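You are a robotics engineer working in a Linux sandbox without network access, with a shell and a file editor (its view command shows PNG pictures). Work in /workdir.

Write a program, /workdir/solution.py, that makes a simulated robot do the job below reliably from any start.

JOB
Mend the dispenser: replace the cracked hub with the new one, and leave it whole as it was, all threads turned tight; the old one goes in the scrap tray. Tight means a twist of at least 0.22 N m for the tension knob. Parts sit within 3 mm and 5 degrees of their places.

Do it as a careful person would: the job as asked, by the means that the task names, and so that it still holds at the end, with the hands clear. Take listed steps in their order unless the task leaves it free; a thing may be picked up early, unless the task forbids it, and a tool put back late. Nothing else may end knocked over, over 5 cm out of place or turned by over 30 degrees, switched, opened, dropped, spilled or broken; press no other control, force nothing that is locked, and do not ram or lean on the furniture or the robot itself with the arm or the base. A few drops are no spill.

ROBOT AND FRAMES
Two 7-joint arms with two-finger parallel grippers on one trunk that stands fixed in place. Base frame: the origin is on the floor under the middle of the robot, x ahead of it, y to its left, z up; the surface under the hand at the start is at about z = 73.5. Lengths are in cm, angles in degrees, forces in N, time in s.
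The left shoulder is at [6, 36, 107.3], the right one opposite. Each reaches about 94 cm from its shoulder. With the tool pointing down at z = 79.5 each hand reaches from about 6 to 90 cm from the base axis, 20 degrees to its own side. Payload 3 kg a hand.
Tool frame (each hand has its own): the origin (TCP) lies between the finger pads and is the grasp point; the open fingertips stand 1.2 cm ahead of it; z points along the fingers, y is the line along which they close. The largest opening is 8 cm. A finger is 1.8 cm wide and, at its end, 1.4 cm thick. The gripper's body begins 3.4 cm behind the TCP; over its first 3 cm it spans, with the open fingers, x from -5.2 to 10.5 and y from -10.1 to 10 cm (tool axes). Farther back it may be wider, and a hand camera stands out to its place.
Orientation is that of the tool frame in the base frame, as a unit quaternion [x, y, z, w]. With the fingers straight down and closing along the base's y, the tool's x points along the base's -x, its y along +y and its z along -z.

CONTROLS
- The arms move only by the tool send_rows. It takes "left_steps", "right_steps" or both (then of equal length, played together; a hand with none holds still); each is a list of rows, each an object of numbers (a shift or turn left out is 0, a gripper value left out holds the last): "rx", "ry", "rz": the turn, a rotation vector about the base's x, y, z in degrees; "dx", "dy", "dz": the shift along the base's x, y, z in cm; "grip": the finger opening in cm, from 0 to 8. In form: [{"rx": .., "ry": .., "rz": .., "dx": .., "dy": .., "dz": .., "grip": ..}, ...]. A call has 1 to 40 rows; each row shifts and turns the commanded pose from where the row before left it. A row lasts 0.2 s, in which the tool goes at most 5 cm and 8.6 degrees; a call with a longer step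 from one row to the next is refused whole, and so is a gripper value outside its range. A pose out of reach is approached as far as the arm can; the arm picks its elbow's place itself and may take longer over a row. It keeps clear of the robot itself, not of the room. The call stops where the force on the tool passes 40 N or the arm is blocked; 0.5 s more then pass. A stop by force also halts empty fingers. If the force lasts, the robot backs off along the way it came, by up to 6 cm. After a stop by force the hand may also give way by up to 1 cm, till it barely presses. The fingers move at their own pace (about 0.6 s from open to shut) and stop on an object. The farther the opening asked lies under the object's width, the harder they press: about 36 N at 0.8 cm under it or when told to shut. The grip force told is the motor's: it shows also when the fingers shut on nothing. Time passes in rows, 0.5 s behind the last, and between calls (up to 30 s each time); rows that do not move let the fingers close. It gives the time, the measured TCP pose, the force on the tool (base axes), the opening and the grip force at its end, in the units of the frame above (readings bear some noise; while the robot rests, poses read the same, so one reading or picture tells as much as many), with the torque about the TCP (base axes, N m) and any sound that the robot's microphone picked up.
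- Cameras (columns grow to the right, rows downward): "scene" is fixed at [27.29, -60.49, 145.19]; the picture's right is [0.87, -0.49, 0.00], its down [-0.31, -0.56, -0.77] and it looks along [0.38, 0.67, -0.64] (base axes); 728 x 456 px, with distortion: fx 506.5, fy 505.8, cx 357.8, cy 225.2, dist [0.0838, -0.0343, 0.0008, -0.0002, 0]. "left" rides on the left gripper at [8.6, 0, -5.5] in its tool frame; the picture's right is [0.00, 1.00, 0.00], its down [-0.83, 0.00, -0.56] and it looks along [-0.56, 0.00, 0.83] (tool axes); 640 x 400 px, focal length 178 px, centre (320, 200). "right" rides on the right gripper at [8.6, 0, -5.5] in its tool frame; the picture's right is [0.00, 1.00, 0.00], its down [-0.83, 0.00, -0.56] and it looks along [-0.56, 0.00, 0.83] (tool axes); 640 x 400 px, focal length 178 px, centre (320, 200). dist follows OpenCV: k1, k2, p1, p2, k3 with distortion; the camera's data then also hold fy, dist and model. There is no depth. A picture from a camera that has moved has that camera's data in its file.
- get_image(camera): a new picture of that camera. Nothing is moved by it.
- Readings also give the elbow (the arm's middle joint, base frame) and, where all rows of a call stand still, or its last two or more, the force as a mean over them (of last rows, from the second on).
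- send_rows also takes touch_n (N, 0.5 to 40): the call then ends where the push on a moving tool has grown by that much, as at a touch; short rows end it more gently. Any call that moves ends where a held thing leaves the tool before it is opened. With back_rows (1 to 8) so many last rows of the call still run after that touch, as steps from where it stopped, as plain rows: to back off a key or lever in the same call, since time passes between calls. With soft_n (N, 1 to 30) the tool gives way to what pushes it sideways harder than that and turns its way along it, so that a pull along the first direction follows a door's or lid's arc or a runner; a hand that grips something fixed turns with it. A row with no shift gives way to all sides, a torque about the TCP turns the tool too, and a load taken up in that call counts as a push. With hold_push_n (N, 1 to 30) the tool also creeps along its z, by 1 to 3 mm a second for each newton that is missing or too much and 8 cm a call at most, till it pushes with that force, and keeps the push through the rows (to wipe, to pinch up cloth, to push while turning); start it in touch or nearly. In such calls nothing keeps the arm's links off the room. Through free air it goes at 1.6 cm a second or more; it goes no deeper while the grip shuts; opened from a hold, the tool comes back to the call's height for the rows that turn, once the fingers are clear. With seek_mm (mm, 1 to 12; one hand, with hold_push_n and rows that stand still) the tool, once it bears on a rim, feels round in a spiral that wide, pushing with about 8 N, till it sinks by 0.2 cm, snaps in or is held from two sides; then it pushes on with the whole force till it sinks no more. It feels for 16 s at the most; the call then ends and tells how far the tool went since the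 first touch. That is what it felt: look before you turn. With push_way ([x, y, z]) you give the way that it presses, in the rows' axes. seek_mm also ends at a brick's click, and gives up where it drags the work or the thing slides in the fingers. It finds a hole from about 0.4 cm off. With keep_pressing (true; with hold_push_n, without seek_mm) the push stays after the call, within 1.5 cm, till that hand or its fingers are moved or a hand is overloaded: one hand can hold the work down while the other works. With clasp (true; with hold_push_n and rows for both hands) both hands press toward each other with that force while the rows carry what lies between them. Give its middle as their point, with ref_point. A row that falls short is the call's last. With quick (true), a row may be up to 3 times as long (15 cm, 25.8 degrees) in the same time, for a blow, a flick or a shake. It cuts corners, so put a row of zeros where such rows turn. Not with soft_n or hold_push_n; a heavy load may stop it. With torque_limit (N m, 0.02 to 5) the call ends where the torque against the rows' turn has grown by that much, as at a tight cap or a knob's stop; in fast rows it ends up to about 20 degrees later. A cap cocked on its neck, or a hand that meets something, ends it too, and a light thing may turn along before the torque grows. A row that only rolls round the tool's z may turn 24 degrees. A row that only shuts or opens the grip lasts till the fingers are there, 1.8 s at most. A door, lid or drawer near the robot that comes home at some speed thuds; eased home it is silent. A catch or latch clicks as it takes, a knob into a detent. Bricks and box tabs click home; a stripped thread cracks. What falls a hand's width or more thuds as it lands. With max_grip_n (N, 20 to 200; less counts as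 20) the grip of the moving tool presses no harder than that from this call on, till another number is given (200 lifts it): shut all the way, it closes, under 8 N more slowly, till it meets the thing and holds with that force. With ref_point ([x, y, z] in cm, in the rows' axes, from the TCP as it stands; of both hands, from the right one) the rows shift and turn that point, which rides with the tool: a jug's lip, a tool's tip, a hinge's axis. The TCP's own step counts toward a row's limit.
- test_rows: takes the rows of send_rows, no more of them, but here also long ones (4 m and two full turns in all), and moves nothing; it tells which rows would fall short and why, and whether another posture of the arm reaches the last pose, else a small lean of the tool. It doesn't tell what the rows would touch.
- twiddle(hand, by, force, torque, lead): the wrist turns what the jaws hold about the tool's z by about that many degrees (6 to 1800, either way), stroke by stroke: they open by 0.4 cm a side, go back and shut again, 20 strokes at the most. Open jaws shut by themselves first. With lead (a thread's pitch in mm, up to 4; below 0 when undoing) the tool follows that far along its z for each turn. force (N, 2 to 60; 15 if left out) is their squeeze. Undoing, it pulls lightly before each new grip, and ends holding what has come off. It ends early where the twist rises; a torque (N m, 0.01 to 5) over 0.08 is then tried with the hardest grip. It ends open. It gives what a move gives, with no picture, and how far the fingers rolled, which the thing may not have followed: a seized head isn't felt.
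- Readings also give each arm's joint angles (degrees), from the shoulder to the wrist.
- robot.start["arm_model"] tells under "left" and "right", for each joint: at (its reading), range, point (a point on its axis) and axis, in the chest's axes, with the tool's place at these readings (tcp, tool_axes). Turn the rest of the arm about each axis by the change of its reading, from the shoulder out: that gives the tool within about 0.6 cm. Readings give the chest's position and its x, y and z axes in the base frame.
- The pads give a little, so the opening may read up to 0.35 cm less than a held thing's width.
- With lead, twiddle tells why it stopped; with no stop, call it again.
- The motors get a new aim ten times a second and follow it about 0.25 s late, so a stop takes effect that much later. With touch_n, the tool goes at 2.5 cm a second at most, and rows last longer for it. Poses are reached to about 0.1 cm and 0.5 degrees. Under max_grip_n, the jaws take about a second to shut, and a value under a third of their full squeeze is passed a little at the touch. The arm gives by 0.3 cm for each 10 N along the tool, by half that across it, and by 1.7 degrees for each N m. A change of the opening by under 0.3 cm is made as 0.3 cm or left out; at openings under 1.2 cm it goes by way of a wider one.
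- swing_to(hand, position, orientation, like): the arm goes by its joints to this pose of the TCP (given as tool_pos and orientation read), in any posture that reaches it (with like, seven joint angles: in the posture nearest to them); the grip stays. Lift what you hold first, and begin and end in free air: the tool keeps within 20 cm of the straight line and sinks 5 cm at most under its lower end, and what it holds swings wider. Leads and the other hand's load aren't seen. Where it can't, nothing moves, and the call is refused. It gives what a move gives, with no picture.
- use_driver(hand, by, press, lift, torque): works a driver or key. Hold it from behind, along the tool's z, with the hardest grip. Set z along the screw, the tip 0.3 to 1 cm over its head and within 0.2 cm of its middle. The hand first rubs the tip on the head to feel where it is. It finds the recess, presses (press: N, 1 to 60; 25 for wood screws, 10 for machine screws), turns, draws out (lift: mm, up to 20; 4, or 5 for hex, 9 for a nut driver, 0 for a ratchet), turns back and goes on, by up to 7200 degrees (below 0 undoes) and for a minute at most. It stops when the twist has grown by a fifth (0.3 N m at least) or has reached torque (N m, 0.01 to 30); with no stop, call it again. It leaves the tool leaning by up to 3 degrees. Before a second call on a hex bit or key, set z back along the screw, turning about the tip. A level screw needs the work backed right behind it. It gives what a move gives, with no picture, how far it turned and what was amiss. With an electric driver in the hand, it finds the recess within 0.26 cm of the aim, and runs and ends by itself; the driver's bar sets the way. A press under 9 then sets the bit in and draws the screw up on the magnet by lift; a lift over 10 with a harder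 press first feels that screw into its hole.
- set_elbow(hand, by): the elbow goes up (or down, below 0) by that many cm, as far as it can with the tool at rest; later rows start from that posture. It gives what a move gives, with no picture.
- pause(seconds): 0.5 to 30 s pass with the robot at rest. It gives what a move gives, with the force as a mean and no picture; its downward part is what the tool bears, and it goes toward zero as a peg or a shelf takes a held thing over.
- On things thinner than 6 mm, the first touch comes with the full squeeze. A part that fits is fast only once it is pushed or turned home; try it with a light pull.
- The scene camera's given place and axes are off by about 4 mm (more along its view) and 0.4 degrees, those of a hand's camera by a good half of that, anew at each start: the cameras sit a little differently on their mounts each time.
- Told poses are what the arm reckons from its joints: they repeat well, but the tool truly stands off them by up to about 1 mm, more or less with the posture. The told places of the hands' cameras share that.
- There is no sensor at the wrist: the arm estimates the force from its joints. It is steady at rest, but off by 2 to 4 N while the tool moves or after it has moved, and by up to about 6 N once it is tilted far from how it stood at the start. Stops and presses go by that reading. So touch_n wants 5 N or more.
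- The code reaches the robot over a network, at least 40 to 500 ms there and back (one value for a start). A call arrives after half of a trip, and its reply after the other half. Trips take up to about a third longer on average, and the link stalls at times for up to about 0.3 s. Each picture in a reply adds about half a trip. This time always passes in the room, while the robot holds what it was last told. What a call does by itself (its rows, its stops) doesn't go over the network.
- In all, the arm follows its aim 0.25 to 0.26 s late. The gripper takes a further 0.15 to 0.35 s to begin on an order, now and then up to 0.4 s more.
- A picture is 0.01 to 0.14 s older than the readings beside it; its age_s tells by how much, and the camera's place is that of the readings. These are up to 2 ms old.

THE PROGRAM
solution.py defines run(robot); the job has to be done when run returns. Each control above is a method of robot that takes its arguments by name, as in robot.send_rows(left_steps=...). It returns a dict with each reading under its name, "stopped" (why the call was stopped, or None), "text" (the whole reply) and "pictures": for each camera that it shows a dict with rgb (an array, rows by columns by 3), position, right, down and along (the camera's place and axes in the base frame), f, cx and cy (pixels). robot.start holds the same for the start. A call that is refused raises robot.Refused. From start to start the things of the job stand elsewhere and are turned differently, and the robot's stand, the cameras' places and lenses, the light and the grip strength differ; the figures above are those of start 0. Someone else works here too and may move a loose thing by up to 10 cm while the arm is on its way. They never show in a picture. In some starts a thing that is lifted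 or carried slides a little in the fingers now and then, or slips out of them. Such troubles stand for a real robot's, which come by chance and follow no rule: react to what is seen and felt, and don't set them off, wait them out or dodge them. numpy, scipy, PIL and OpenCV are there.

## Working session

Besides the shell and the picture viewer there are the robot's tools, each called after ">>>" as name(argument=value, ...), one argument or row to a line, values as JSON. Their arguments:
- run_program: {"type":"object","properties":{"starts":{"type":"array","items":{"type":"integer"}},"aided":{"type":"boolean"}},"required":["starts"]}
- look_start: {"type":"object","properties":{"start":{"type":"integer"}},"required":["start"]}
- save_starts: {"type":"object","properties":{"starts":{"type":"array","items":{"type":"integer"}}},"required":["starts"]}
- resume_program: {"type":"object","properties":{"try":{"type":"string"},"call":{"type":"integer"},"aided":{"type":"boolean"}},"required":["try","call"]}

Start 0 reads:
time_s: 0.0
left_tool_pos: [59.84, 34.79, 108.1]
left_orientation: [0.0, 1.0, -0.001, 0.001]
left_wrist_force: [0.0, 0.1, -0.1]
left_moment: [-0.01, 0.01, 0.0]
left_gripper_width: 8.01
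left_grasp_force: 0.0
left_joint angles: [1.4, -2.0, -0.1, 119.5, 0.1, 62.5, 1.2]
left_elbow: [13.12, 35.81, 139.19]
right_tool_pos: [60.98, -15.1, 109.52]
right_orientation: [0.0, 1.0, 0.0, 0.0]
right_wrist_force: [0.2, 0.0, 0.0]
right_moment: [-0.01, 0.02, 0.0]
right_gripper_width: 8.01
right_grasp_force: 0.1
right_joint angles: [15.9, 6.0, 5.1, 107.4, -0.6, 66.7, 21.2]
right_elbow: [16.8, -32.2, 137.89]
chest position: [0.0, 0.0, 107.3]
chest axes: [[1.0, -0.0002, 0.0], [0.0002, 1.0, 0.0], [0.0, 0.0, 1.0]]
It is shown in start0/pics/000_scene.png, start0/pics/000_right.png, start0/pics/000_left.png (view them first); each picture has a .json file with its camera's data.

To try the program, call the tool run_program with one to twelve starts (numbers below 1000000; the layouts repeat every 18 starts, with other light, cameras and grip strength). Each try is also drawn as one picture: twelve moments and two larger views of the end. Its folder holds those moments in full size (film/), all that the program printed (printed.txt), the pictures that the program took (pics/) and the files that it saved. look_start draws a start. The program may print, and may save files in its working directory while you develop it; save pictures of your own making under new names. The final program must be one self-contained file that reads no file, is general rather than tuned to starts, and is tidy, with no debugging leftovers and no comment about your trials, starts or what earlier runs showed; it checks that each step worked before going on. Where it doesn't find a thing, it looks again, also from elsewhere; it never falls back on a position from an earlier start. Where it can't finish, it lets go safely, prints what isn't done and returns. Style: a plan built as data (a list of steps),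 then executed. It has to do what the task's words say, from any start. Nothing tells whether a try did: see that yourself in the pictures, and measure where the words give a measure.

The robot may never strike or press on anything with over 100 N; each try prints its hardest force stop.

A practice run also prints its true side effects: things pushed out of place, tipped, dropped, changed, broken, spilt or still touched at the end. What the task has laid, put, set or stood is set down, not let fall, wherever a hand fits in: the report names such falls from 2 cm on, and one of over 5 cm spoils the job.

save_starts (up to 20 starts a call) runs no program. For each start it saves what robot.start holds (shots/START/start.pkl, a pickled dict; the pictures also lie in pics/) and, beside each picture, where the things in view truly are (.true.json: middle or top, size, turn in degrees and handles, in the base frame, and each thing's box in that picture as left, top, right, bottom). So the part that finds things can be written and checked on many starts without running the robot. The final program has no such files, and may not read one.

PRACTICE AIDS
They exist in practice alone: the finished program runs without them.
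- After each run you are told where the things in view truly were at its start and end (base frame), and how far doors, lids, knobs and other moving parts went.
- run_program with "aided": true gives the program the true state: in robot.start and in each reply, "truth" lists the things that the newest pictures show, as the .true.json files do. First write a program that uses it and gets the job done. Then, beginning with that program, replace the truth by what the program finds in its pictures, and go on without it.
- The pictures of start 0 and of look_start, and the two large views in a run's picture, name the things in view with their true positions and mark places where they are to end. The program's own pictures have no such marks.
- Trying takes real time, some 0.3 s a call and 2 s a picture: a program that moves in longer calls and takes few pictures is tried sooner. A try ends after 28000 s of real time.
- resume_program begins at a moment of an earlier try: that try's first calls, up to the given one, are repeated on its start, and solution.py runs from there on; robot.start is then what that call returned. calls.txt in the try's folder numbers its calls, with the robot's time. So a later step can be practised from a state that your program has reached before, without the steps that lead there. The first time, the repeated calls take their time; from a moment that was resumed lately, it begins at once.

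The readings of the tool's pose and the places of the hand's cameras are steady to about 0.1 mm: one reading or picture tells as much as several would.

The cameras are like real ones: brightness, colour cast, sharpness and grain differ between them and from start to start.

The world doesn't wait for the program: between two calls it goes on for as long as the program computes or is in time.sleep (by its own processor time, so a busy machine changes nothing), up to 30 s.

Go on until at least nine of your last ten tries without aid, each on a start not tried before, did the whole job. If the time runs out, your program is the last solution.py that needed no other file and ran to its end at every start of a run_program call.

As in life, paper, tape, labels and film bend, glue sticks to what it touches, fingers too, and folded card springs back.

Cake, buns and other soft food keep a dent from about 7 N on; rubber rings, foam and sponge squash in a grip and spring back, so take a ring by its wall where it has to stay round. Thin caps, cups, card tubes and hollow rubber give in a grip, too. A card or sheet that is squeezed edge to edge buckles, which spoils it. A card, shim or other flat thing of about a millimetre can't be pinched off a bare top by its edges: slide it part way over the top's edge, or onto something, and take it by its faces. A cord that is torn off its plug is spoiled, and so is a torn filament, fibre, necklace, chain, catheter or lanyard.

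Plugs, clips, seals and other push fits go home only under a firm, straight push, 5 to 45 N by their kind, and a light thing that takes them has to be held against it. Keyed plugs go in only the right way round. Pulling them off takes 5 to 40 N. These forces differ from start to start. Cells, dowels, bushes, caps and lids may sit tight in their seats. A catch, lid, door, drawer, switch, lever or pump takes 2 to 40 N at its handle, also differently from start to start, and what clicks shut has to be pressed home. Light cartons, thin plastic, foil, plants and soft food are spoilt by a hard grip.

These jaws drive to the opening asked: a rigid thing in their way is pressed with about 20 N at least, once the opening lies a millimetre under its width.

```bash
cd /workdir; ls -laR . | head -50; cat start0/pics/*.json; nproc; free -g; python3 -V; pip list 2>/dev/null
```

```text
.:
total 16
drwxr-xr-x  4 agent agent 4096 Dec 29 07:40 .
drwxr-xr-x 22 root  root  4096 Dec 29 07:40 ..
drwxr-xr-x  2 agent agent 4096 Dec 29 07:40 pics
drwxr-xr-x  3 agent agent 4096 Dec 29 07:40 start0

./pics:
total 8
drwxr-xr-x 2 agent agent 4096 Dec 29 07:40 .
drwxr-xr-x 4 agent agent 4096 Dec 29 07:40 ..

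./start0:
total 12
drwxr-xr-x 3 agent agent 4096 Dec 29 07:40 .
drwxr-xr-x 4 agent agent 4096 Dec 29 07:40 ..
drwxr-xr-x 2 agent agent 4096 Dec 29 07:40 pics

./start0/pics:
total 1056
drwxr-xr-x 2 agent agent   4096 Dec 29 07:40 .
drwxr-xr-x 3 agent agent   4096 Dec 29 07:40 ..
-rw-r--r-- 1 agent agent    194 Jan  1  1970 000_left.json
-rw-r--r-- 1 agent agent 322832 Jan  1  1970 000_left.png
-rw-r--r-- 1 agent agent    190 Jan  1  1970 000_right.json
-rw-r--r-- 1 agent agent 286973 Jan  1  1970 000_right.png
-rw-r--r-- 1 agent agent    275 Jan  1  1970 000_scene.json
-rw-r--r-- 1 agent agent 443709 Jan  1  1970 000_scene.png
{"position": [51.24, 34.77, 113.55], "right": [0.001, 1.0, -0.0007], "down": [0.8256, -0.0004, 0.5643], "along": [0.5643, -0.0011, -0.8256], "f": 177.5, "cx": 320.0, "cy": 200.0, "age_s": 0.035}{"position": [52.45, -15.1, 115.01], "right": [0.0, 1.0, 0.0008], "down": [0.8261, -0.0005, 0.5636], "along": [0.5636, 0.0006, -0.8261], "f": 177.5, "cx": 320.0, "cy": 200.0, "age_s": 0.034}{"position": [27.29, -60.49, 145.19], "right": [0.8716, -0.4901, 0.0], "down": [-0.3136, -0.5577, -0.7685], "along": [0.3767, 0.6699, -0.6398], "f": 506.5, "cx": 357.8, "cy": 225.2, "fy": 505.8, "dist": [0.0838, -0.0343, 0.0008, -0.0002, 0], "model": "radial", "age_s": 0.02}2
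               total        used        free      shared  buff/cache   available
Mem:               3           0           3           0           0           3
Swap:              0           0           0
Python 3.13.15
```

View /workdir/start0/pics/000_scene.png

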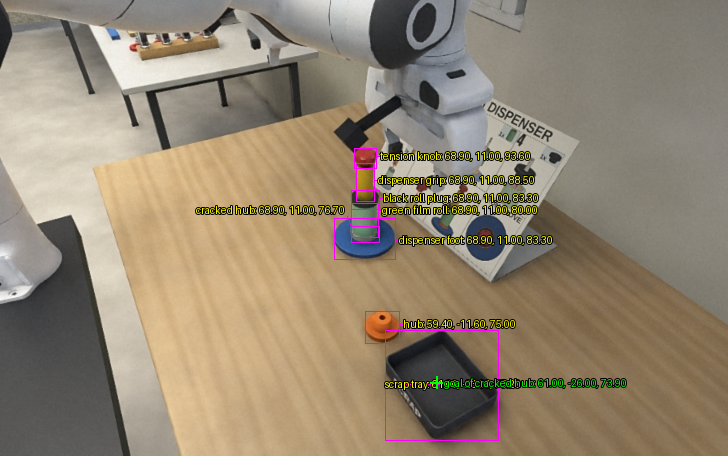

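View /workdir/start0/pics/000_right.png

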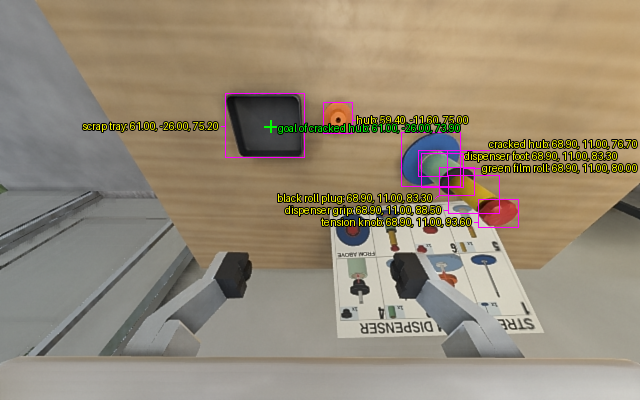

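View /workdir/start0/pics/000_left.png

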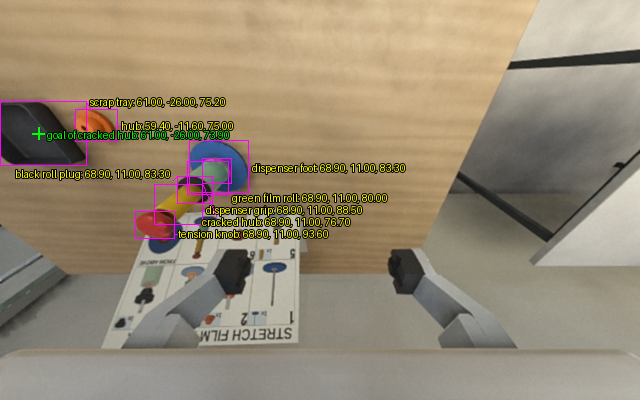

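>>> save_starts(
  starts=[0,1,2,3,4,5,6,7,8,9,10,11,12,13,14,15,16,17],
)

```text
shots/0: start.pkl, pics/000_scene.true.json, pics/000_right.true.json, pics/000_left.true.json
shots/1: start.pkl, pics/000_scene.true.json, pics/000_right.true.json, pics/000_left.true.json
shots/2: start.pkl, pics/000_scene.true.json, pics/000_right.true.json, pics/000_left.true.json
shots/3: start.pkl, pics/000_scene.true.json, pics/000_right.true.json, pics/000_left.true.json
shots/4: start.pkl, pics/000_scene.true.json, pics/000_right.true.json, pics/000_left.true.json
shots/5: start.pkl, pics/000_scene.true.json, pics/000_right.true.json, pics/000_left.true.json
shots/6: start.pkl, pics/000_scene.true.json, pics/000_right.true.json, pics/000_left.true.json
shots/7: start.pkl, pics/000_scene.true.json, pics/000_right.true.json, pics/000_left.true.json
shots/8: start.pkl, pics/000_scene.true.json, pics/000_right.true.json, pics/000_left.true.json
shots/9: start.pkl, pics/000_scene.true.json, pics/000_right.true.json, pics/000_left.true.json
shots/10: start.pkl, pics/000_scene.true.json, pics/000_right.true.json, pics/000_left.true.json
shots/11: start.pkl, pics/000_scene.true.json, pics/000_right.true.json, pics/000_left.true.json
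shots/12: start.pkl, pics/000_scene.true.json, pics/000_right.true.json, pics/000_left.true.json
shots/13: start.pkl, pics/000_scene.true.json, pics/000_right.true.json, pics/000_left.true.json
shots/14: start.pkl, pics/000_scene.true.json, pics/000_right.true.json, pics/000_left.true.json
shots/15: start.pkl, pics/000_scene.true.json, pics/000_right.true.json, pics/000_left.true.json
shots/16: start.pkl, pics/000_scene.true.json, pics/000_right.true.json, pics/000_left.true.json
shots/17: start.pkl, pics/000_scene.true.json, pics/000_right.true.json, pics/000_left.true.json
```

```bash
cd /workdir; python3 -c "
import numpy, scipy, PIL, cv2; print(numpy.__version__, scipy.__version__, PIL.__version__, cv2.__version__)
try:
    import matplotlib; print('mpl')
except Exception as e: print(e)"
```

```text
2.3.5 1.16.1 12.3.0 4.12.0
No module named 'matplotlib'
```

```bash
cd /workdir; ls shots/0 shots/0/pics; cat shots/0/pics/000_scene.true.json; echo; python3 -c "
import pickle
d=pickle.load(open('shots/0/start.pkl','rb'))
for k,v in d.items():
    if k=='pictures':
        for c,p in v.items(): print(c,{a:(b if a!='rgb' else b.shape) for a,b in p.items()})
    else: print(k,repr(v))
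"
```

```text
shots/0:
pics
start.pkl

shots/0/pics:
000_left.json
000_left.png
000_left.true.json
000_right.json
000_right.png
000_right.true.json
000_scene.json
000_scene.png
000_scene.true.json
{"time_s": 0.0, "things": [{"name": "dispenser foot", "centre": [68.9, 11.0, 83.3], "size": [13.0, 12.7, 19.6], "yaw": -103.0, "tilt": 0, "foot_top_z": [73.5, 93.1], "box": [334, 218, 395, 259]}, {"name": "hub", "centre": [59.4, -11.6, 75.0], "size": [6.0, 5.7, 3.0], "yaw": 144.0, "tilt": 0, "foot_top_z": [73.5, 76.5], "box": [365, 311, 399, 343]}, {"name": "green film roll", "centre": [68.9, 11.0, 80.0], "size": [5.4, 5.4, 7.6], "yaw": -103.0, "tilt": 0, "foot_top_z": [76.2, 83.8], "box": [351, 203, 378, 237]}, {"name": "black roll plug", "centre": [68.9, 11.0, 83.3], "size": [5.6, 5.3, 3.0], "yaw": -103.0, "tilt": 0, "foot_top_z": [81.8, 84.8], "box": [351, 190, 379, 209]}, {"name": "dispenser grip", "centre": [68.9, 11.0, 88.5], "size": [3.4, 3.2, 7.5], "yaw": -103.0, "tilt": 0, "foot_top_z": [84.8, 92.3], "box": [356, 163, 374, 201]}, {"name": "tension knob", "centre": [68.9, 11.0, 93.6], "size": [4.3, 4.3, 2.7], "yaw": -103.0, "tilt": 0, "foot_top_z": [92.3, 95.0], "box": [354, 148, 376, 168]}, {"name": "cracked hub", "centre": [68.9, 11.0, 76.7], "size": [6.0, 5.7, 3.0], "yaw": -103.0, "tilt": 0, "foot_top_z": [75.2, 78.2], "box": [351, 226, 379, 242]}, {"name": "scrap", "top": [61.0, -26.0, 73.9], "size": [13.4, 11.4], "yaw": -90.0}, {"name": "scrap tray", "centre": [61.0, -26.0, 75.2], "size": [14.0, 12.0, 3.5], "yaw": -90.0, "tilt": 0, "foot_top_z": [73.5, 77.0], "box": [385, 330, 498, 440]}]}
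stopped None
text 'time_s: 0.0\nleft_tool_pos: [59.84, 34.79, 108.1]\nleft_orientation: [0.0, 1.0, -0.001, 0.001]\nleft_wrist_force: [0.0, 0.1, -0.1]\nleft_moment: [-0.01, 0.01, 0.0]\nleft_gripper_width: 8.01\nleft_grasp_force: 0.0\nleft_joint angles: [1.4, -2.0, -0.1, 119.5, 0.1, 62.5, 1.2]\nleft_elbow: [13.12, 35.81, 139.19]\nright_tool_pos: [60.98, -15.1, 109.52]\nright_orientation: [0.0, 1.0, 0.0, 0.0]\nright_wrist_force: [0.2, 0.0, 0.0]\nright_moment: [-0.01, 0.02, 0.0]\nright_gripper_width: 8.01\nright_grasp_force: 0.1\nright_joint angles: [15.9, 6.0, 5.1, 107.4, -0.6, 66.7, 21.2]\nright_elbow: [16.8, -32.2, 137.89]\nchest position: [0.0, 0.0, 107.3]\nchest axes: [[1.0, -0.0002, 0.0], [0.0002, 1.0, 0.0], [0.0, 0.0, 1.0]]'
time_s 0.0
left_tool_pos [59.84, 34.79, 108.1]
left_orientation [0.0, 1.0, -0.001, 0.001]
left_wrist_force [0.0, 0.1, -0.1]
left_moment [-0.01, 0.01, 0.0]
left_gripper_width 8.01
left_grasp_force 0.0
left_joint angles [1.4, -2.0, -0.1, 119.5, 0.1, 62.5, 1.2]
left_elbow [13.12, 35.81, 139.19]
right_tool_pos [60.98, -15.1, 109.52]
right_orientation [0.0, 1.0, 0.0, 0.0]
right_wrist_force [0.2, 0.0, 0.0]
right_moment [-0.01, 0.02, 0.0]
right_gripper_width 8.01
right_grasp_force 0.1
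right_joint angles [15.9, 6.0, 5.1, 107.4, -0.6, 66.7, 21.2]
right_elbow [16.8, -32.2, 137.89]
chest position [0.0, 0.0, 107.3]
chest axes [[1.0, -0.0002, 0.0], [0.0002, 1.0, 0.0], [0.0, 0.0, 1.0]]
scene {'position': array([ 27.29, -60.49, 145.19]), 'right': array([ 0.8716, -0.4901,  0.    ]), 'down': array([-0.3136, -0.5577, -0.7685]), 'along': array([ 0.3767,  0.6699, -0.6398]), 'f': 506.5, 'cx': 357.8, 'cy': 225.2, 'fy': 505.8, 'dist': array([ 0.0838, -0.0343,  0.0008, -0.0002,  0.    ]), 'model': 'radial', 'age_s': 0.02, 'rgb': (456, 728, 3)}
right {'position': array([ 52.45, -15.1 , 115.01]), 'right': array([0.e+00, 1.e+00, 8.e-04]), 'down': array([ 8.261e-01, -5.000e-04,  5.636e-01]), 'along': array([ 5.636e-01,  6.000e-04, -8.261e-01]), 'f': 177.5, 'cx': 320.0, 'cy': 200.0, 'age_s': 0.034, 'rgb': (400, 640, 3)}
left {'position': array([ 51.24,  34.77, 113.55]), 'right': array([ 1.e-03,  1.e+00, -7.e-04]), 'down': array([ 8.256e-01, -4.000e-04,  5.643e-01]), 'along': array([ 0.5643, -0.0011, -0.8256]), 'f': 177.5, 'cx': 320.0, 'cy': 200.0, 'age_s': 0.035, 'rgb': (400, 640, 3)}
arm_model {'left': {'at': [1.38, -2.01, -0.14, 119.47, 0.09, 62.47, 1.18], 'range': [[-164.0, 164.0], [-99.0, 99.0], [-164.0, 164.0], [6.0, 174.0], [-164.0, 164.0], [-33.0, 179.0], [-209.0, 119.0]], 'point': [[6.0, 36.0, 0.0], [6.0, 36.0, 0.0], [4.89, 36.03, 31.58], [13.13, 35.85, 31.87], [51.0, 35.03, 21.48], [51.0, 35.03, 21.48], [59.81, 34.83, 10.79]], 'axis': [[0.0, 0.0, -1.0], [0.0241, 0.9997, 0.0], [0.0351, -0.0008, -0.9994], [0.0217, 0.9998, -0.0001], [-0.8871, 0.0193, 0.4612], [0.0209, 0.9998, -0.0015], [-0.0012, 0.0015, 1.0]], 'slides': [False, False, False, False, False, False, False], 'tcp': [59.82, 34.81, 0.79], 'tool_axes': [[-1.0, 0.0003, -0.0012], [0.0003, 1.0, -0.0015], [0.0012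, -0.0015, -1.0]]}, 'right': {'at': [15.92, 5.99, 5.11, 107.37, -0.57, 66.66, 21.2], 'range': [[-164.0, 164.0], [-99.0, 99.0], [-164.0, 164.0], [6.0, 174.0], [-164.0, 164.0], [-33.0, 179.0], [-209.0, 119.0]], 'point': [[6.0, -36.0, 0.0], [6.0, -36.0, 0.0], [9.17, -35.1, 31.43], [16.83, -32.15, 30.57], [52.77, -18.28, 22.93], [52.77, -18.28, 22.93], [60.98, -15.09, 12.23]], 'axis': [[0.0, 0.0, 1.0], [-0.2742, 0.9617, 0.0], [0.1004, 0.0286, 0.9945], [-0.3582, 0.9336, 0.0093], [0.8559, 0.3324, -0.3962], [-0.3619, 0.9322, 0.0001], [-0.0001, 0.0001, -1.0]], 'slides': [False, False, False, False, False, False, False], 'tcp': [60.98, -15.09, 2.23], 'tool_axes': [[-1.0, -0.0003, 0.0001], [-0.0003, 1.0, 0.0001], [-0.0001, 0.0001, -1.0]]}}
```

```bash
cd /workdir; python3 -c "
import json,pickle
for s in range(18):
    T={}
    for c in ['scene','right','left']:
        d=json.load(open(f'shots/{s}/pics/000_{c}.true.json'))
        L=d if isinstance(d,list) else d.get('things',d)
        for t in L: T[t['name']]=t
    st=pickle.load(open(f'shots/{s}/start.pkl','rb'))
    print(s, st['left_tool_pos'],st['right_tool_pos'], st['pictures']['scene']['position'])
    for n,t in T.items(): print('   ',n,{k:v for k,v in t.items() if k not in('name','box')})
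" | head -200
```

```text
0 [59.84, 34.79, 108.1] [60.98, -15.1, 109.52] [ 27.29 -60.49 145.19]
    dispenser foot {'centre': [68.9, 11.0, 83.3], 'size': [13.0, 12.7, 19.6], 'yaw': -103.0, 'tilt': 0, 'foot_top_z': [73.5, 93.1]}
    hub {'centre': [59.4, -11.6, 75.0], 'size': [6.0, 5.7, 3.0], 'yaw': 144.0, 'tilt': 0, 'foot_top_z': [73.5, 76.5]}
    green film roll {'centre': [68.9, 11.0, 80.0], 'size': [5.4, 5.4, 7.6], 'yaw': -103.0, 'tilt': 0, 'foot_top_z': [76.2, 83.8]}
    black roll plug {'centre': [68.9, 11.0, 83.3], 'size': [5.6, 5.3, 3.0], 'yaw': -103.0, 'tilt': 0, 'foot_top_z': [81.8, 84.8]}
    dispenser grip {'centre': [68.9, 11.0, 88.5], 'size': [3.4, 3.2, 7.5], 'yaw': -103.0, 'tilt': 0, 'foot_top_z': [84.8, 92.3]}
    tension knob {'centre': [68.9, 11.0, 93.6], 'size': [4.3, 4.3, 2.7], 'yaw': -103.0, 'tilt': 0, 'foot_top_z': [92.3, 95.0]}
    cracked hub {'centre': [68.9, 11.0, 76.7], 'size': [6.0, 5.7, 3.0], 'yaw': -103.0, 'tilt': 0, 'foot_top_z': [75.2, 78.2]}
    scrap {'top': [61.0, -26.0, 73.9], 'size': [13.4, 11.4], 'yaw': -90.0}
    scrap tray {'centre': [61.0, -26.0, 75.2], 'size': [14.0, 12.0, 3.5], 'yaw': -90.0, 'tilt': 0, 'foot_top_z': [73.5, 77.0]}
1 [56.89, 38.14, 111.26] [51.82, -8.03, 115.19] [ 31.15 -60.97 123.98]
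    dispenser foot {'centre': [67.1, 19.6, 83.3], 'size': [13.0, 12.7, 19.6], 'yaw': -117.0, 'tilt': 0, 'foot_top_z': [73.5, 93.1]}
    hub {'centre': [74.8, 3.6, 75.0], 'size': [6.0, 5.7, 3.0], 'yaw': -174.0, 'tilt': 0, 'foot_top_z': [73.5, 76.5]}
    green film roll {'centre': [67.1, 19.6, 80.0], 'size': [5.4, 5.4, 7.6], 'yaw': -117.0, 'tilt': 0, 'foot_top_z': [76.2, 83.8]}
    black roll plug {'centre': [67.1, 19.6, 83.3], 'size': [5.6, 5.3, 3.0], 'yaw': -117.0, 'tilt': 0, 'foot_top_z': [81.8, 84.8]}
    dispenser grip {'centre': [67.1, 19.6, 88.5], 'size': [3.4, 3.2, 7.5], 'yaw': -117.0, 'tilt': 0, 'foot_top_z': [84.8, 92.3]}
    tension knob {'centre': [67.1, 19.6, 93.6], 'size': [4.3, 4.3, 2.7], 'yaw': -117.0, 'tilt': 0, 'foot_top_z': [92.3, 95.0]}
    cracked hub {'centre': [67.1, 19.6, 76.7], 'size': [6.0, 5.7, 3.0], 'yaw': -117.0, 'tilt': 0, 'foot_top_z': [75.2, 78.2]}
    scrap {'top': [74.8, -11.3, 73.9], 'size': [13.4, 11.4], 'yaw': 5.0}
2 [57.43, 21.41, 114.05] [62.64, -25.15, 106.78] [ 54.75  90.1  118.47]
    dispenser foot {'centre': [63.7, 6.6, 83.3], 'size': [13.0, 12.7, 19.6], 'yaw': -17.0, 'tilt': 0, 'foot_top_z': [73.5, 93.1]}
    hub {'centre': [78.3, -8.4, 75.0], 'size': [6.0, 5.7, 3.0], 'yaw': 43.0, 'tilt': 0, 'foot_top_z': [73.5, 76.5]}
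    green film roll {'centre': [63.7, 6.6, 80.0], 'size': [5.4, 5.4, 7.6], 'yaw': -17.0, 'tilt': 0, 'foot_top_z': [76.2, 83.8]}
    black roll plug {'centre': [63.7, 6.6, 83.3], 'size': [5.6, 5.3, 3.0], 'yaw': -17.0, 'tilt': 0, 'foot_top_z': [81.8, 84.8]}
    dispenser grip {'centre': [63.7, 6.6, 88.5], 'size': [3.4, 3.2, 7.5], 'yaw': -17.0, 'tilt': 0, 'foot_top_z': [84.8, 92.3]}
    tension knob {'centre': [63.7, 6.6, 93.6], 'size': [4.3, 4.3, 2.7], 'yaw': -17.0, 'tilt': 0, 'foot_top_z': [92.3, 95.0]}
    cracked hub {'centre': [63.7, 6.6, 76.7], 'size': [6.0, 5.7, 3.0], 'yaw': -17.0, 'tilt': 0, 'foot_top_z': [75.2, 78.2]}
    scrap {'top': [61.0, -21.0, 73.9], 'size': [13.4, 11.4], 'yaw': -90.0}
    scrap tray {'centre': [61.0, -21.0, 75.2], 'size': [14.0, 12.0, 3.5], 'yaw': -90.0, 'tilt': 0, 'foot_top_z': [73.5, 77.0]}
    leaflet {'centre': [88.7, 22.7, 86.8], 'size': [42.0, 19.3, 26.5], 'yaw': -96.0, 'tilt': 0, 'foot_top_z': [73.5, 100.0]}
3 [51.93, 34.81, 111.23] [63.97, -13.15, 115.28] [ 37.32 -55.41 139.39]
    dispenser foot {'centre': [73.9, 25.3, 83.3], 'size': [13.0, 12.7, 19.6], 'yaw': -88.0, 'tilt': 0, 'foot_top_z': [73.5, 93.1]}
    hub {'centre': [61.1, 11.5, 75.0], 'size': [6.0, 5.7, 3.0], 'yaw': 118.0, 'tilt': 0, 'foot_top_z': [73.5, 76.5]}
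    green film roll {'centre': [73.9, 25.3, 80.0], 'size': [5.4, 5.4, 7.6], 'yaw': -88.0, 'tilt': 0, 'foot_top_z': [76.2, 83.8]}
    black roll plug {'centre': [73.9, 25.3, 83.3], 'size': [5.6, 5.3, 3.0], 'yaw': -88.0, 'tilt': 0, 'foot_top_z': [81.8, 84.8]}
    dispenser grip {'centre': [73.9, 25.3, 88.5], 'size': [3.4, 3.2, 7.5], 'yaw': -88.0, 'tilt': 0, 'foot_top_z': [84.8, 92.3]}
    tension knob {'centre': [73.9, 25.3, 93.6], 'size': [4.3, 4.3, 2.7], 'yaw': -88.0, 'tilt': 0, 'foot_top_z': [92.3, 95.0]}
    cracked hub {'centre': [73.9, 25.3, 76.7], 'size': [6.0, 5.7, 3.0], 'yaw': -88.0, 'tilt': 0, 'foot_top_z': [75.2, 78.2]}
    scrap {'top': [71.0, -16.0, 73.9], 'size': [13.4, 11.4], 'yaw': -90.0}
    scrap tray {'centre': [71.0, -16.0, 75.2], 'size': [14.0, 12.0, 3.5], 'yaw': -90.0, 'tilt': 0, 'foot_top_z': [73.5, 77.0]}
4 [53.39, 38.82, 111.46] [53.5, -6.18, 114.47] [ 22.46 105.25 161.88]
    dispenser foot {'centre': [55.7, 17.2, 83.3], 'size': [13.0, 12.7, 19.6], 'yaw': -76.0, 'tilt': 0, 'foot_top_z': [73.5, 93.1]}
    hub {'centre': [72.7, 7.3, 75.0], 'size': [6.0, 5.7, 3.0], 'yaw': -127.0, 'tilt': 0, 'foot_top_z': [73.5, 76.5]}
    green film roll {'centre': [55.7, 17.2, 80.0], 'size': [5.4, 5.4, 7.6], 'yaw': -76.0, 'tilt': 0, 'foot_top_z': [76.2, 83.8]}
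    black roll plug {'centre': [55.7, 17.2, 83.3], 'size': [5.6, 5.3, 3.0], 'yaw': -76.0, 'tilt': 0, 'foot_top_z': [81.8, 84.8]}
    dispenser grip {'centre': [55.7, 17.2, 88.5], 'size': [3.4, 3.2, 7.5], 'yaw': -76.0, 'tilt': 0, 'foot_top_z': [84.8, 92.3]}
    tension knob {'centre': [55.7, 17.2, 93.6], 'size': [4.3, 4.3, 2.7], 'yaw': -76.0, 'tilt': 0, 'foot_top_z': [92.3, 95.0]}
    cracked hub {'centre': [55.7, 17.2, 76.7], 'size': [6.0, 5.7, 3.0], 'yaw': -76.0, 'tilt': 0, 'foot_top_z': [75.2, 78.2]}
    scrap {'top': [58.8, -5.5, 73.9], 'size': [13.4, 11.4], 'yaw': 167.0}
    scrap tray {'centre': [58.8, -5.5, 75.2], 'size': [14.0, 12.0, 3.5], 'yaw': 167.0, 'tilt': 0, 'foot_top_z': [73.5, 77.0]}
5 [54.77, 43.05, 107.86] [60.31, -4.74, 111.31] [  27.7  -119.62  170.65]
    dispenser foot {'centre': [80.2, 32.2, 83.3], 'size': [13.0, 12.7, 19.6], 'yaw': -134.0, 'tilt': 0, 'foot_top_z': [73.5, 93.1]}
    hub {'centre': [79.5, 13.2, 75.0], 'size': [6.0, 5.7, 3.0], 'yaw': 175.0, 'tilt': 0, 'foot_top_z': [73.5, 76.5]}
    green film roll {'centre': [80.2, 32.2, 80.0], 'size': [5.4, 5.4, 7.6], 'yaw': -134.0, 'tilt': 0, 'foot_top_z': [76.2, 83.8]}
    black roll plug {'centre': [80.2, 32.2, 83.3], 'size': [5.6, 5.3, 3.0], 'yaw': -134.0, 'tilt': 0, 'foot_top_z': [81.8, 84.8]}
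    dispenser grip {'centre': [80.2, 32.2, 88.5], 'size': [3.4, 3.2, 7.5], 'yaw': -134.0, 'tilt': 0, 'foot_top_z': [84.8, 92.3]}
    tension knob {'centre': [80.2, 32.2, 93.6], 'size': [4.3, 4.3, 2.7], 'yaw': -134.0, 'tilt': 0, 'foot_top_z': [92.3, 95.0]}
    cracked hub {'centre': [80.2, 32.2, 76.7], 'size': [6.0, 5.7, 3.0], 'yaw': -134.0, 'tilt': 0, 'foot_top_z': [75.2, 78.2]}
    scrap {'top': [85.7, -7.2, 73.9], 'size': [13.4, 11.4], 'yaw': 62.0}
    scrap tray {'centre': [85.7, -7.2, 75.2], 'size': [14.0, 12.0, 3.5], 'yaw': 62.0, 'tilt': 0, 'foot_top_z': [73.5, 77.0]}
6 [50.0, 36.98, 109.57] [52.91, -10.44, 112.65] [  17.3  -111.49  186.54]
    dispenser foot {'centre': [72.2, 19.6, 83.3], 'size': [13.0, 12.7, 19.6], 'yaw': -145.0, 'tilt': 0, 'foot_top_z': [73.5, 93.1]}
    hub {'centre': [75.6, -0.5, 75.0], 'size': [6.0, 5.7, 3.0], 'yaw': -158.0, 'tilt': 0, 'foot_top_z': [73.5, 76.5]}
    green film roll {'centre': [72.2, 19.6, 80.0], 'size': [5.4, 5.4, 7.6], 'yaw': -145.0, 'tilt': 0, 'foot_top_z': [76.2, 83.8]}
    black roll plug {'centre': [72.2, 19.6, 83.3], 'size': [5.6, 5.3, 3.0], 'yaw': -145.0, 'tilt': 0, 'foot_top_z': [81.8, 84.8]}
    dispenser grip {'centre': [72.2, 19.6, 88.5], 'size': [3.4, 3.2, 7.5], 'yaw': -145.0, 'tilt': 0, 'foot_top_z': [84.8, 92.3]}
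    tension knob {'centre': [72.2, 19.6, 93.6], 'size': [4.3, 4.3, 2.7], 'yaw': -145.0, 'tilt': 0, 'foot_top_z': [92.3, 95.0]}
    cracked hub {'centre': [72.2, 19.6, 76.7], 'size': [6.0, 5.7, 3.0], 'yaw': -145.0, 'tilt': 0, 'foot_top_z': [75.2, 78.2]}
    scrap {'top': [66.0, -16.0, 73.9], 'size': [13.4, 11.4], 'yaw': -90.0}
    scrap tray {'centre': [66.0, -16.0, 75.2], 'size': [14.0, 12.0, 3.5], 'yaw': -90.0, 'tilt': 0, 'foot_top_z': [73.5, 77.0]}
7 [43.34, 32.06, 108.17] [53.42, -17.01, 106.18] [ 48.72  89.37 176.21]
    dispenser foot {'centre': [64.2, 13.0, 83.3], 'size': [13.0, 12.7, 19.6], 'yaw': -104.0, 'tilt': 0, 'foot_top_z': [73.5, 93.1]}
    hub {'centre': [79.3, 23.0, 75.0], 'size': [6.0, 5.7, 3.0], 'yaw': 151.0, 'tilt': 0, 'foot_top_z': [73.5, 76.5]}
    green film roll {'centre': [64.2, 13.0, 80.0], 'size': [5.4, 5.4, 7.6], 'yaw': -104.0, 'tilt': 0, 'foot_top_z': [76.2, 83.8]}
    black roll plug {'centre': [64.2, 13.0, 83.3], 'size': [5.6, 5.3, 3.0], 'yaw': -104.0, 'tilt': 0, 'foot_top_z': [81.8, 84.8]}
    dispenser grip {'centre': [64.2, 13.0, 88.5], 'size': [3.4, 3.2, 7.5], 'yaw': -104.0, 'tilt': 0, 'foot_top_z': [84.8, 92.3]}
    tension knob {'centre': [64.2, 13.0, 93.6], 'size': [4.3, 4.3, 2.7], 'yaw': -104.0, 'tilt': 0, 'foot_top_z': [92.3, 95.0]}
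    cracked hub {'centre': [64.2, 13.0, 76.7], 'size': [6.0, 5.7, 3.0], 'yaw': -104.0, 'tilt': 0, 'foot_top_z': [75.2, 78.2]}
    scrap {'top': [66.0, -11.0, 73.9], 'size': [13.4, 11.4], 'yaw': -90.0}
    scrap tray {'centre': [66.0, -11.0, 75.2], 'size': [14.0, 12.0, 3.5], 'yaw': -90.0, 'tilt': 0, 'foot_top_z': [73.5, 77.0]}
8 [44.84, 33.91, 108.61] [56.86, -17.03, 113.07] [ 35.39  78.9  183.47]
    dispenser foot {'centre': [68.7, 19.6, 83.3], 'size': [13.0, 12.7, 19.6], 'yaw': -71.0, 'tilt': 0, 'foot_top_z': [73.5, 93.1]}
    hub {'centre': [79.2, -0.1, 75.0], 'size': [6.0, 5.7, 3.0], 'yaw': 38.0, 'tilt': 0, 'foot_top_z': [73.5, 76.5]}
    green film roll {'centre': [68.7, 19.6, 80.0], 'size': [5.4, 5.4, 7.6], 'yaw': -71.0, 'tilt': 0, 'foot_top_z': [76.2, 83.8]}
    black roll plug {'centre': [68.7, 19.6, 83.3], 'size': [5.6, 5.3, 3.0], 'yaw': -71.0, 'tilt': 0, 'foot_top_z': [81.8, 84.8]}
    dispenser grip {'centre': [68.7, 19.6, 88.5], 'size': [3.4, 3.2, 7.5], 'yaw': -71.0, 'tilt': 0, 'foot_top_z': [84.8, 92.3]}
    tension knob {'centre': [68.7, 19.6, 93.6], 'size': [4.3, 4.3, 2.7], 'yaw': -71.0, 'tilt': 0, 'foot_top_z': [92.3, 95.0]}
    cracked hub {'centre': [68.7, 19.6, 76.7], 'size': [6.0, 5.7, 3.0], 'yaw': -71.0, 'tilt': 0, 'foot_top_z': [75.2, 78.2]}
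    scrap {'top': [71.0, -16.0, 73.9], 'size': [13.4, 11.4], 'yaw': -90.0}
    scrap tray {'centre': [71.0, -16.0, 75.2], 'size': [14.0, 12.0, 3.5], 'yaw': -90.0, 'tilt': 0, 'foot_top_z': [73.5, 77.0]}
9 [43.96, 28.72, 114.99] [64.54, -8.6, 112.04] [ 38.28 -53.51 143.8 ]
    dispenser foot {'centre': [69.6, 21.2, 83.3], 'size': [13.0, 12.7, 19.6], 'yaw': -121.0, 'tilt': 0, 'foot_top_z': [73.5, 93.1]}
    hub {'centre': [78.0, 6.6, 75.0], 'size': [6.0, 5.7, 3.0], 'yaw': -13.0, 'tilt': 0, 'foot_top_z': [73.5, 76.5]}
    green film roll {'centre': [69.6, 21.2, 80.0], 'size': [5.4, 5.4, 7.6], 'yaw': -121.0, 'tilt': 0, 'foot_top_z': [76.2, 83.8]}
    black roll plug {'centre': [69.6, 21.2, 83.3], 'size': [5.6, 5.3, 3.0], 'yaw': -121.0, 'tilt': 0, 'foot_top_z': [81.8, 84.8]}
    dispenser grip {'centre': [69.6, 21.2, 88.5], 'size': [3.4, 3.2, 7.5], 'yaw': -121.0, 'tilt': 0, 'foot_top_z': [84.8, 92.3]}
    tension knob {'centre': [69.6, 21.2, 93.6], 'size': [4.3, 4.3, 2.7], 'yaw': -121.0, 'tilt': 0, 'foot_top_z': [92.3, 95.0]}
    cracked hub {'centre': [69.6, 21.2, 76.7], 'size': [6.0, 5.7, 3.0], 'yaw': -121.0, 'tilt': 0, 'foot_top_z': [75.2, 78.2]}
    scrap {'top': [66.0, -11.0, 73.9], 'size': [13.4, 11.4], 'yaw': -90.0}
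    scrap tray {'centre': [66.0, -11.0, 75.2], 'size': [14.0, 12.0, 3.5], 'yaw': -90.0, 'tilt': 0, 'foot_top_z': [73.5, 77.0]}
10 [54.46, 23.08, 111.96] [60.35, -23.65, 113.96] [ 26.08 -54.82 152.8 ]
    dispenser foot {'centre': [60.4, 8.1, 83.3], 'size': [13.0, 12.7, 19.6], 'yaw': -114.0, 'tilt': 0, 'foot_top_z': [73.5, 93.1]}
    hub {'centre': [68.7, -7.6, 75.0], 'size': [6.0, 5.7, 3.0], 'yaw': 84.0, 'tilt': 0, 'foot_top_z': [73.5, 76.5]}
    green film roll {'centre': [60.4, 8.1, 80.0], 'size': [5.4, 5.4, 7.6], 'yaw': -114.0, 'tilt': 0, 'foot_top_z': [76.2, 83.8]}
    black roll plug {'centre': [60.4, 8.1, 83.3], 'size': [5.6, 5.3, 3.0], 'yaw': -114.0, 'tilt': 0, 'foot_top_z': [81.8, 84.8]}
    dispenser grip {'centre': [60.4, 8.1, 88.5], 'size': [3.4, 3.2, 7.5], 'yaw': -114.0, 'tilt': 0, 'foot_top_z': [84.8, 92.3]}
    tension knob {'centre': [60.3, 8.1, 93.6], 'size': [4.3, 4.3, 2.7], 'yaw': -114.0, 'tilt': 0, 'foot_top_z': [92.3, 95.0]}
    cracked hub {'centre': [60.4, 8.1, 76.7], 'size': [6.0, 5.7, 3.0], 'yaw': -114.0, 'tilt': 0, 'foot_top_z': [75.2, 78.2]}
    scrap {'top': [56.0, -26.0, 73.9], 'size': [13.4, 11.4], 'yaw': -90.0}
    scrap tray {'centre': [56.0, -26.0, 75.2], 'size': [14.0, 12.0, 3.5], 'yaw': -90.0, 'tilt': 0, 'foot_top_z': [73.5, 77.0]}
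11 [55.55, 33.48, 107.07] [63.51, -21.46, 110.3] [  38.09 -104.58  125.72]
    dispenser foot {'centre': [69.2, 10.0, 83.3], 'size': [13.0, 12.7, 19.6], 'yaw': -72.0, 'tilt': 0, 'foot_top_z': [73.5, 93.1]}
    hub {'centre': [79.7, -6.5, 75.0], 'size': [6.0, 5.7, 3.0], 'yaw': -38.0, 'tilt': 0, 'foot_top_z': [73.5, 76.5]}
    green film roll {'centre': [69.2, 10.0, 80.0], 'size': [5.4, 5.4, 7.6], 'yaw': -72.0, 'tilt': 0, 'foot_top_z': [76.2, 83.8]}
    black roll plug {'centre': [69.2, 10.0, 83.3], 'size': [5.6, 5.3, 3.0], 'yaw': -72.0, 'tilt': 0, 'foot_top_z': [81.8, 84.8]}
    dispenser grip {'centre': [69.2, 10.0, 88.5], 'size': [3.4, 3.2, 7.5], 'yaw': -72.0, 'tilt': 0, 'foot_top_z': [84.8, 92.3]}
    tension knob {'centre': [69.2, 10.0, 93.6], 'size': [4.3, 4.3, 2.7], 'yaw': -72.0, 'tilt': 0, 'foot_top_z': [92.3, 95.0]}
    cracked hub {'centre': [69.2, 10.0, 76.7], 'size': [6.0, 5.7, 3.0], 'yaw': -72.0, 'tilt': 0, 'foot_top_z': [75.2, 78.2]}
    scrap {'top': [66.0, -16.0, 73.9], 'size': [13.4, 11.4], 'yaw': -90.0}
    scrap tray {'centre': [66.0, -16.0, 75.2], 'size': [14.0, 12.0, 3.5], 'yaw': -90.0, 'tilt': 0, 'foot_top_z': [73.5, 77.0]}
12 [47.57, 20.07, 105.97] [60.94, -15.3, 108.99] [ 29.25 -88.57 164.96]
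    dispenser foot {'centre': [64.2, 8.3, 83.3], 'size': [13.0, 12.7, 19.6], 'yaw': -99.0, 'tilt': 0, 'foot_top_z': [73.5, 93.1]}
    hub {'centre': [85.5, 19.0, 75.0], 'size': [6.0, 5.7, 3.0], 'yaw': 138.0, 'tilt': 0, 'foot_top_z': [73.5, 76.5]}
    green film roll {'centre': [64.2, 8.3, 80.0], 'size': [5.4, 5.4, 7.6], 'yaw': -99.0, 'tilt': 0, 'foot_top_z': [76.2, 83.8]}
    black roll plug {'centre': [64.2, 8.3, 83.3], 'size': [5.6, 5.3, 3.0], 'yaw': -99.0, 'tilt': 0, 'foot_top_z': [81.8, 84.8]}
    dispenser grip {'centre': [64.2, 8.3, 88.5], 'size': [3.4, 3.2, 7.5], 'yaw': -99.0, 'tilt': 0, 'foot_top_z': [84.8, 92.3]}
    tension knob {'centre': [64.2, 8.3, 93.6], 'size': [4.3, 4.3, 2.7], 'yaw': -99.0, 'tilt': 0, 'foot_top_z': [92.3, 95.0]}
    cracked hub {'centre': [64.2, 8.3, 76.7], 'size': [6.0, 5.7, 3.0], 'yaw': -99.0, 'tilt': 0, 'foot_top_z': [75.2, 78.2]}
    scrap {'top': [66.0, -16.0, 73.9], 'size': [13.4, 11.4], 'yaw': -90.0}
    scrap tray {'centre': [66.0, -16.0, 75.2], 'size': [14.0, 12.0, 3.5], 'yaw': -90.0, 'tilt': 0, 'foot_top_z': [73.5, 77.0]}
13 [60.1, 13.63, 113.38] [58.14, -30.06, 106.85] [ 29.56  45.96 143.38]
    dispenser foot {'centre': [67.2, -1.6, 83.3], 'size': [13.0, 12.7, 19.6], 'yaw': -73.0, 'tilt': 0, 'foot_top_z': [73.5, 93.1]}
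    hub {'centre': [87.1, -10.4, 75.0], 'size': [6.0, 5.7, 3.0], 'yaw': -88.0, 'tilt': 0, 'foot_top_z': [73.5, 76.5]}
    green film roll {'centre': [67.2, -1.6, 80.0], 'size': [5.4, 5.4, 7.6], 'yaw': -73.0, 'tilt': 0, 'foot_top_z': [76.2, 83.8]}
    black roll plug {'centre': [67.2, -1.6, 83.3], 'size': [5.6, 5.3, 3.0], 'yaw': -73.0, 'tilt': 0, 'foot_top_z': [81.8, 84.8]}
    dispenser grip {'centre': [67.2, -1.6, 88.5], 'size': [3.4, 3.2, 7.5], 'yaw': -73.0, 'tilt': 0, 'foot_top_z': [84.8, 92.3]}
    tension knob {'centre': [67.2, -1.6, 93.6], 'size': [4.3, 4.3, 2.7], 'yaw': -73.0, 'tilt': 0, 'foot_top_z': [92.3, 95.0]}
    cracked hub {'centre': [67.2, -1.6, 76.7], 'size': [6.0, 5.7, 3.0], 'yaw': -73.0, 'tilt': 0, 'foot_top_z': [75.2, 78.2]}
    scrap {'top': [71.0, -26.0, 73.9], 'size': [13.4, 11.4], 'yaw': -90.0}
    scrap tray {'centre': [71.0, -26.0, 75.2], 'size': [14.0, 12.0, 3.5], 'yaw': -90.0, 'tilt': 0, 'foot_top_z': [73.5, 77.0]}
14 [55.77, 40.9, 104.76] [56.66, -7.31, 114.13] [ 32.61  85.65 138.51]
    dispenser foot {'centre': [72.4, 30.4, 83.3], 'size': [13.0, 12.7, 19.6], 'yaw': -51.0, 'tilt': 0, 'foot_top_z': [73.5, 93.1]}
    hub {'centre': [69.0, 12.0, 75.0], 'size': [6.0, 5.7, 3.0], 'yaw': 29.0, 'tilt': 0, 'foot_top_z': [73.5, 76.5]}
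    green film roll {'centre': [72.4, 30.4, 80.0], 'size': [5.4, 5.4, 7.6], 'yaw': -51.0, 'tilt': 0, 'foot_top_z': [76.2, 83.8]}
    black roll plug {'centre': [72.4, 30.4, 83.3], 'size': [5.6, 5.3, 3.0], 'yaw': -51.0, 'tilt': 0, 'foot_top_z': [81.8, 84.8]}
    dispenser grip {'centre': [72.4, 30.4, 88.5], 'size': [3.4, 3.2, 7.5], 'yaw': -51.0, 'tilt': 0, 'foot_top_z': [84.8, 92.3]}
    tension knob {'centre': [72.4, 30.4, 93.6], 'size': [4.3, 4.3, 2.7], 'yaw': -51.0, 'tilt': 0, 'foot_top_z': [92.3, 95.0]}
    cracked hub {'centre': [72.4, 30.4, 76.7], 'size': [6.0, 5.7, 3.0], 'yaw': -51.0, 'tilt': 0, 'foot_top_z': [75.2, 78.2]}
    scrap {'top': [71.0, -6.0, 73.9], 'size': [13.4, 11.4], 'yaw': -90.0}
    scrap tray {'centre': [71.0, -6.0, 75.2], 'size': [14.0, 12.0, 3.5], 'yaw': -90.0, 'tilt': 0, 'foot_top_z': [73.5, 77.0]}
15 [52.3, 41.37, 115.25] [63.79, -14.9, 106.64] [ 68.68 -62.53 146.91]
    dispenser foot {'centre': [70.4, 19.1, 83.3], 'size': [13.0, 12.7, 19.6], 'yaw': -84.0, 'tilt': 0, 'foot_top_z': [73.5, 93.1]}
    hub {'centre': [74.3, 6.0, 75.0], 'size': [6.0, 5.7, 3.0], 'yaw': 96.0, 'tilt': 0, 'foot_top_z': [73.5, 76.5]}
    green film roll {'centre': [70.4, 19.1, 80.0], 'size': [5.4, 5.4, 7.6], 'yaw': -84.0, 'tilt': 0, 'foot_top_z': [76.2, 83.8]}
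    black roll plug {'centre': [70.4, 19.1, 83.3], 'size': [5.6, 5.3, 3.0], 'yaw': -84.0, 'tilt': 0, 'foot_top_z': [81.8, 84.8]}
    dispenser grip {'centre': [70.4, 19.1, 88.5], 'size': [3.4, 3.2, 7.5], 'yaw': -84.0, 'tilt': 0, 'foot_top_z': [84.8, 92.3]}
    tension knob {'centre': [70.4, 19.1, 93.6], 'size': [4.3, 4.3, 2.7], 'yaw': -84.0, 'tilt': 0, 'foot_top_z': [92.3, 95.0]}
    cracked hub {'centre': [70.4, 19.1, 76.7], 'size': [6.0, 5.7, 3.0], 'yaw': -84.0, 'tilt': 0, 'foot_top_z': [75.2, 78.2]}
    scrap {'top': [71.0, -16.0, 73.9], 'size': [13.4, 11.4], 'yaw': -90.0}
    scrap tray {'centre': [71.0, -16.0, 75.2], 'size': [14.0, 12.0, 3.5], 'yaw': -90.0, 'tilt': 0, 'foot_top_z': [73.5, 77.0]}
16 [45.79, 37.05, 113.5] [60.46, -9.73, 111.73] [ 40.24 -59.7  124.57]
    dispenser foot {'centre': [66.6, 25.8, 83.3], 'size': [13.0, 12.7, 19.6], 'yaw': -71.0, 'tilt': 0, 'foot_top_z': [73.5, 93.1]}
    hub {'centre': [73.1, 5.8, 75.0], 'size': [6.0, 5.7, 3.0], 'yaw': -6.0, 'tilt': 0, 'foot_top_z': [73.5, 76.5]}
    green film roll {'centre': [66.6, 25.8, 80.0], 'size': [5.4, 5.4, 7.6], 'yaw': -71.0, 'tilt': 0, 'foot_top_z': [76.2, 83.8]}
    black roll plug {'centre': [66.6, 25.8, 83.3], 'size': [5.6, 5.3, 3.0], 'yaw': -71.0, 'tilt': 0, 'foot_top_z': [81.8, 84.8]}
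    dispenser grip {'centre': [66.6, 25.8, 88.5], 'size': [3.4, 3.2, 7.5], 'yaw': -71.0, 'tilt': 0, 'foot_top_z': [84.8, 92.3]}
    tension knob {'centre': [66.6, 25.8, 93.6], 'size': [4.3, 4.3, 2.7], 'yaw': -71.0, 'tilt': 0, 'foot_top_z': [92.3, 95.0]}
    cracked hub {'centre': [66.6, 25.8, 76.7], 'size': [6.0, 5.7, 3.0], 'yaw': -71.0, 'tilt': 0, 'foot_top_z': [75.2, 78.2]}
    scrap {'top': [61.0, -6.0, 73.9], 'size': [13.4, 11.4], 'yaw': -90.0}
    scrap tray {'centre': [61.0, -6.0, 75.2], 'size': [14.0, 12.0, 3.5], 'yaw': -90.0, 'tilt': 0, 'foot_top_z': [73.5, 77.0]}
17 [61.97, 30.53, 106.13] [60.53, -25.63, 105.95] [ -2.64 -89.56 137.65]
    dispenser foot {'centre': [58.5, 6.0, 83.3], 'size': [13.0, 12.7, 19.6], 'yaw': -84.0, 'tilt': 0, 'foot_top_z': [73.5, 93.1]}
    hub {'centre': [71.4, 2.4, 75.0], 'size': [6.0, 5.7, 3.0], 'yaw': 49.0, 'tilt': 0, 'foot_top_z': [73.5, 76.5]}
    green film roll {'centre': [58.5, 6.0, 80.0], 'size': [5.4, 5.4, 7.6], 'yaw': -84.0, 'tilt': 0, 'foot_top_z': [76.2, 83.8]}
    black roll plug {'centre': [58.5, 6.0, 83.3], 'size': [5.6, 5.3, 3.0], 'yaw': -84.0, 'tilt': 0, 'foot_top_z': [81.8, 84.8]}
    dispenser grip {'centre': [58.5, 6.0, 88.5], 'size': [3.4, 3.2, 7.5], 'yaw': -84.0, 'tilt': 0, 'foot_top_z': [84.8, 92.3]}
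    tension knob {'centre': [58.5, 6.0, 93.6], 'size': [4.3, 4.3, 2.7], 'yaw': -84.0, 'tilt': 0, 'foot_top_z': [92.3, 95.0]}
    cracked hub {'centre': [58.5, 6.0, 76.7], 'size': [6.0, 5.7, 3.0], 'yaw': -84.0, 'tilt': 0, 'foot_top_z': [75.2, 78.2]}
    scrap {'top': [65.3, -16.6, 73.9], 'size': [13.4, 11.4], 'yaw': 21.0}
    scrap tray {'centre': [65.3, -16.6, 75.2], 'size': [14.0, 12.0, 3.5], 'yaw': 21.0, 'tilt': 0, 'foot_top_z': [73.5, 77.0]}
    leaflet {'centre': [90.2, 7.3, 86.8], 'size': [42.0, 19.3, 26.5], 'yaw': -94.0, 'tilt': 0, 'foot_top_z': [73.5, 100.0]}
```

```bash
cd /workdir; mkdir -p v; cat > mont.py <<'E'
import sys,cv2,numpy as np
def mont(files,cols,out,scale=1.0,labels=None):
    ims=[cv2.imread(f) if isinstance(f,str) else f for f in files]
    ims=[cv2.resize(i,None,fx=scale,fy=scale,interpolation=cv2.INTER_CUBIC if scale>1 else cv2.INTER_AREA) for i in ims]
    h=max(i.shape[0] for i in ims);w=max(i.shape[1] for i in ims)
    rows=(len(ims)+cols-1)//cols
    M=np.zeros((rows*h,cols*w,3),np.uint8)
    for k,i in enumerate(ims):
        r,c=divmod(k,cols);M[r*h:r*h+i.shape[0],c*w:c*w+i.shape[1]]=i
        cv2.putText(M,str(labels[k] if labels else k),(c*w+4,r*h+18),0,0.6,(0,255,255),2)
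    cv2.imwrite(out,M)
E
python3 -c "
from mont import *
for c in ['scene','right','left']:
    mont([f'shots/{s}/pics/000_{c}.png' for s in range(9)],3,f'v/{c}_a.png',0.9)
    mont([f'shots/{s}/pics/000_{c}.png' for s in range(9,18)],3,f'v/{c}_b.png',0.9,list(range(9,18)))
"
```

```text
(no output)
```

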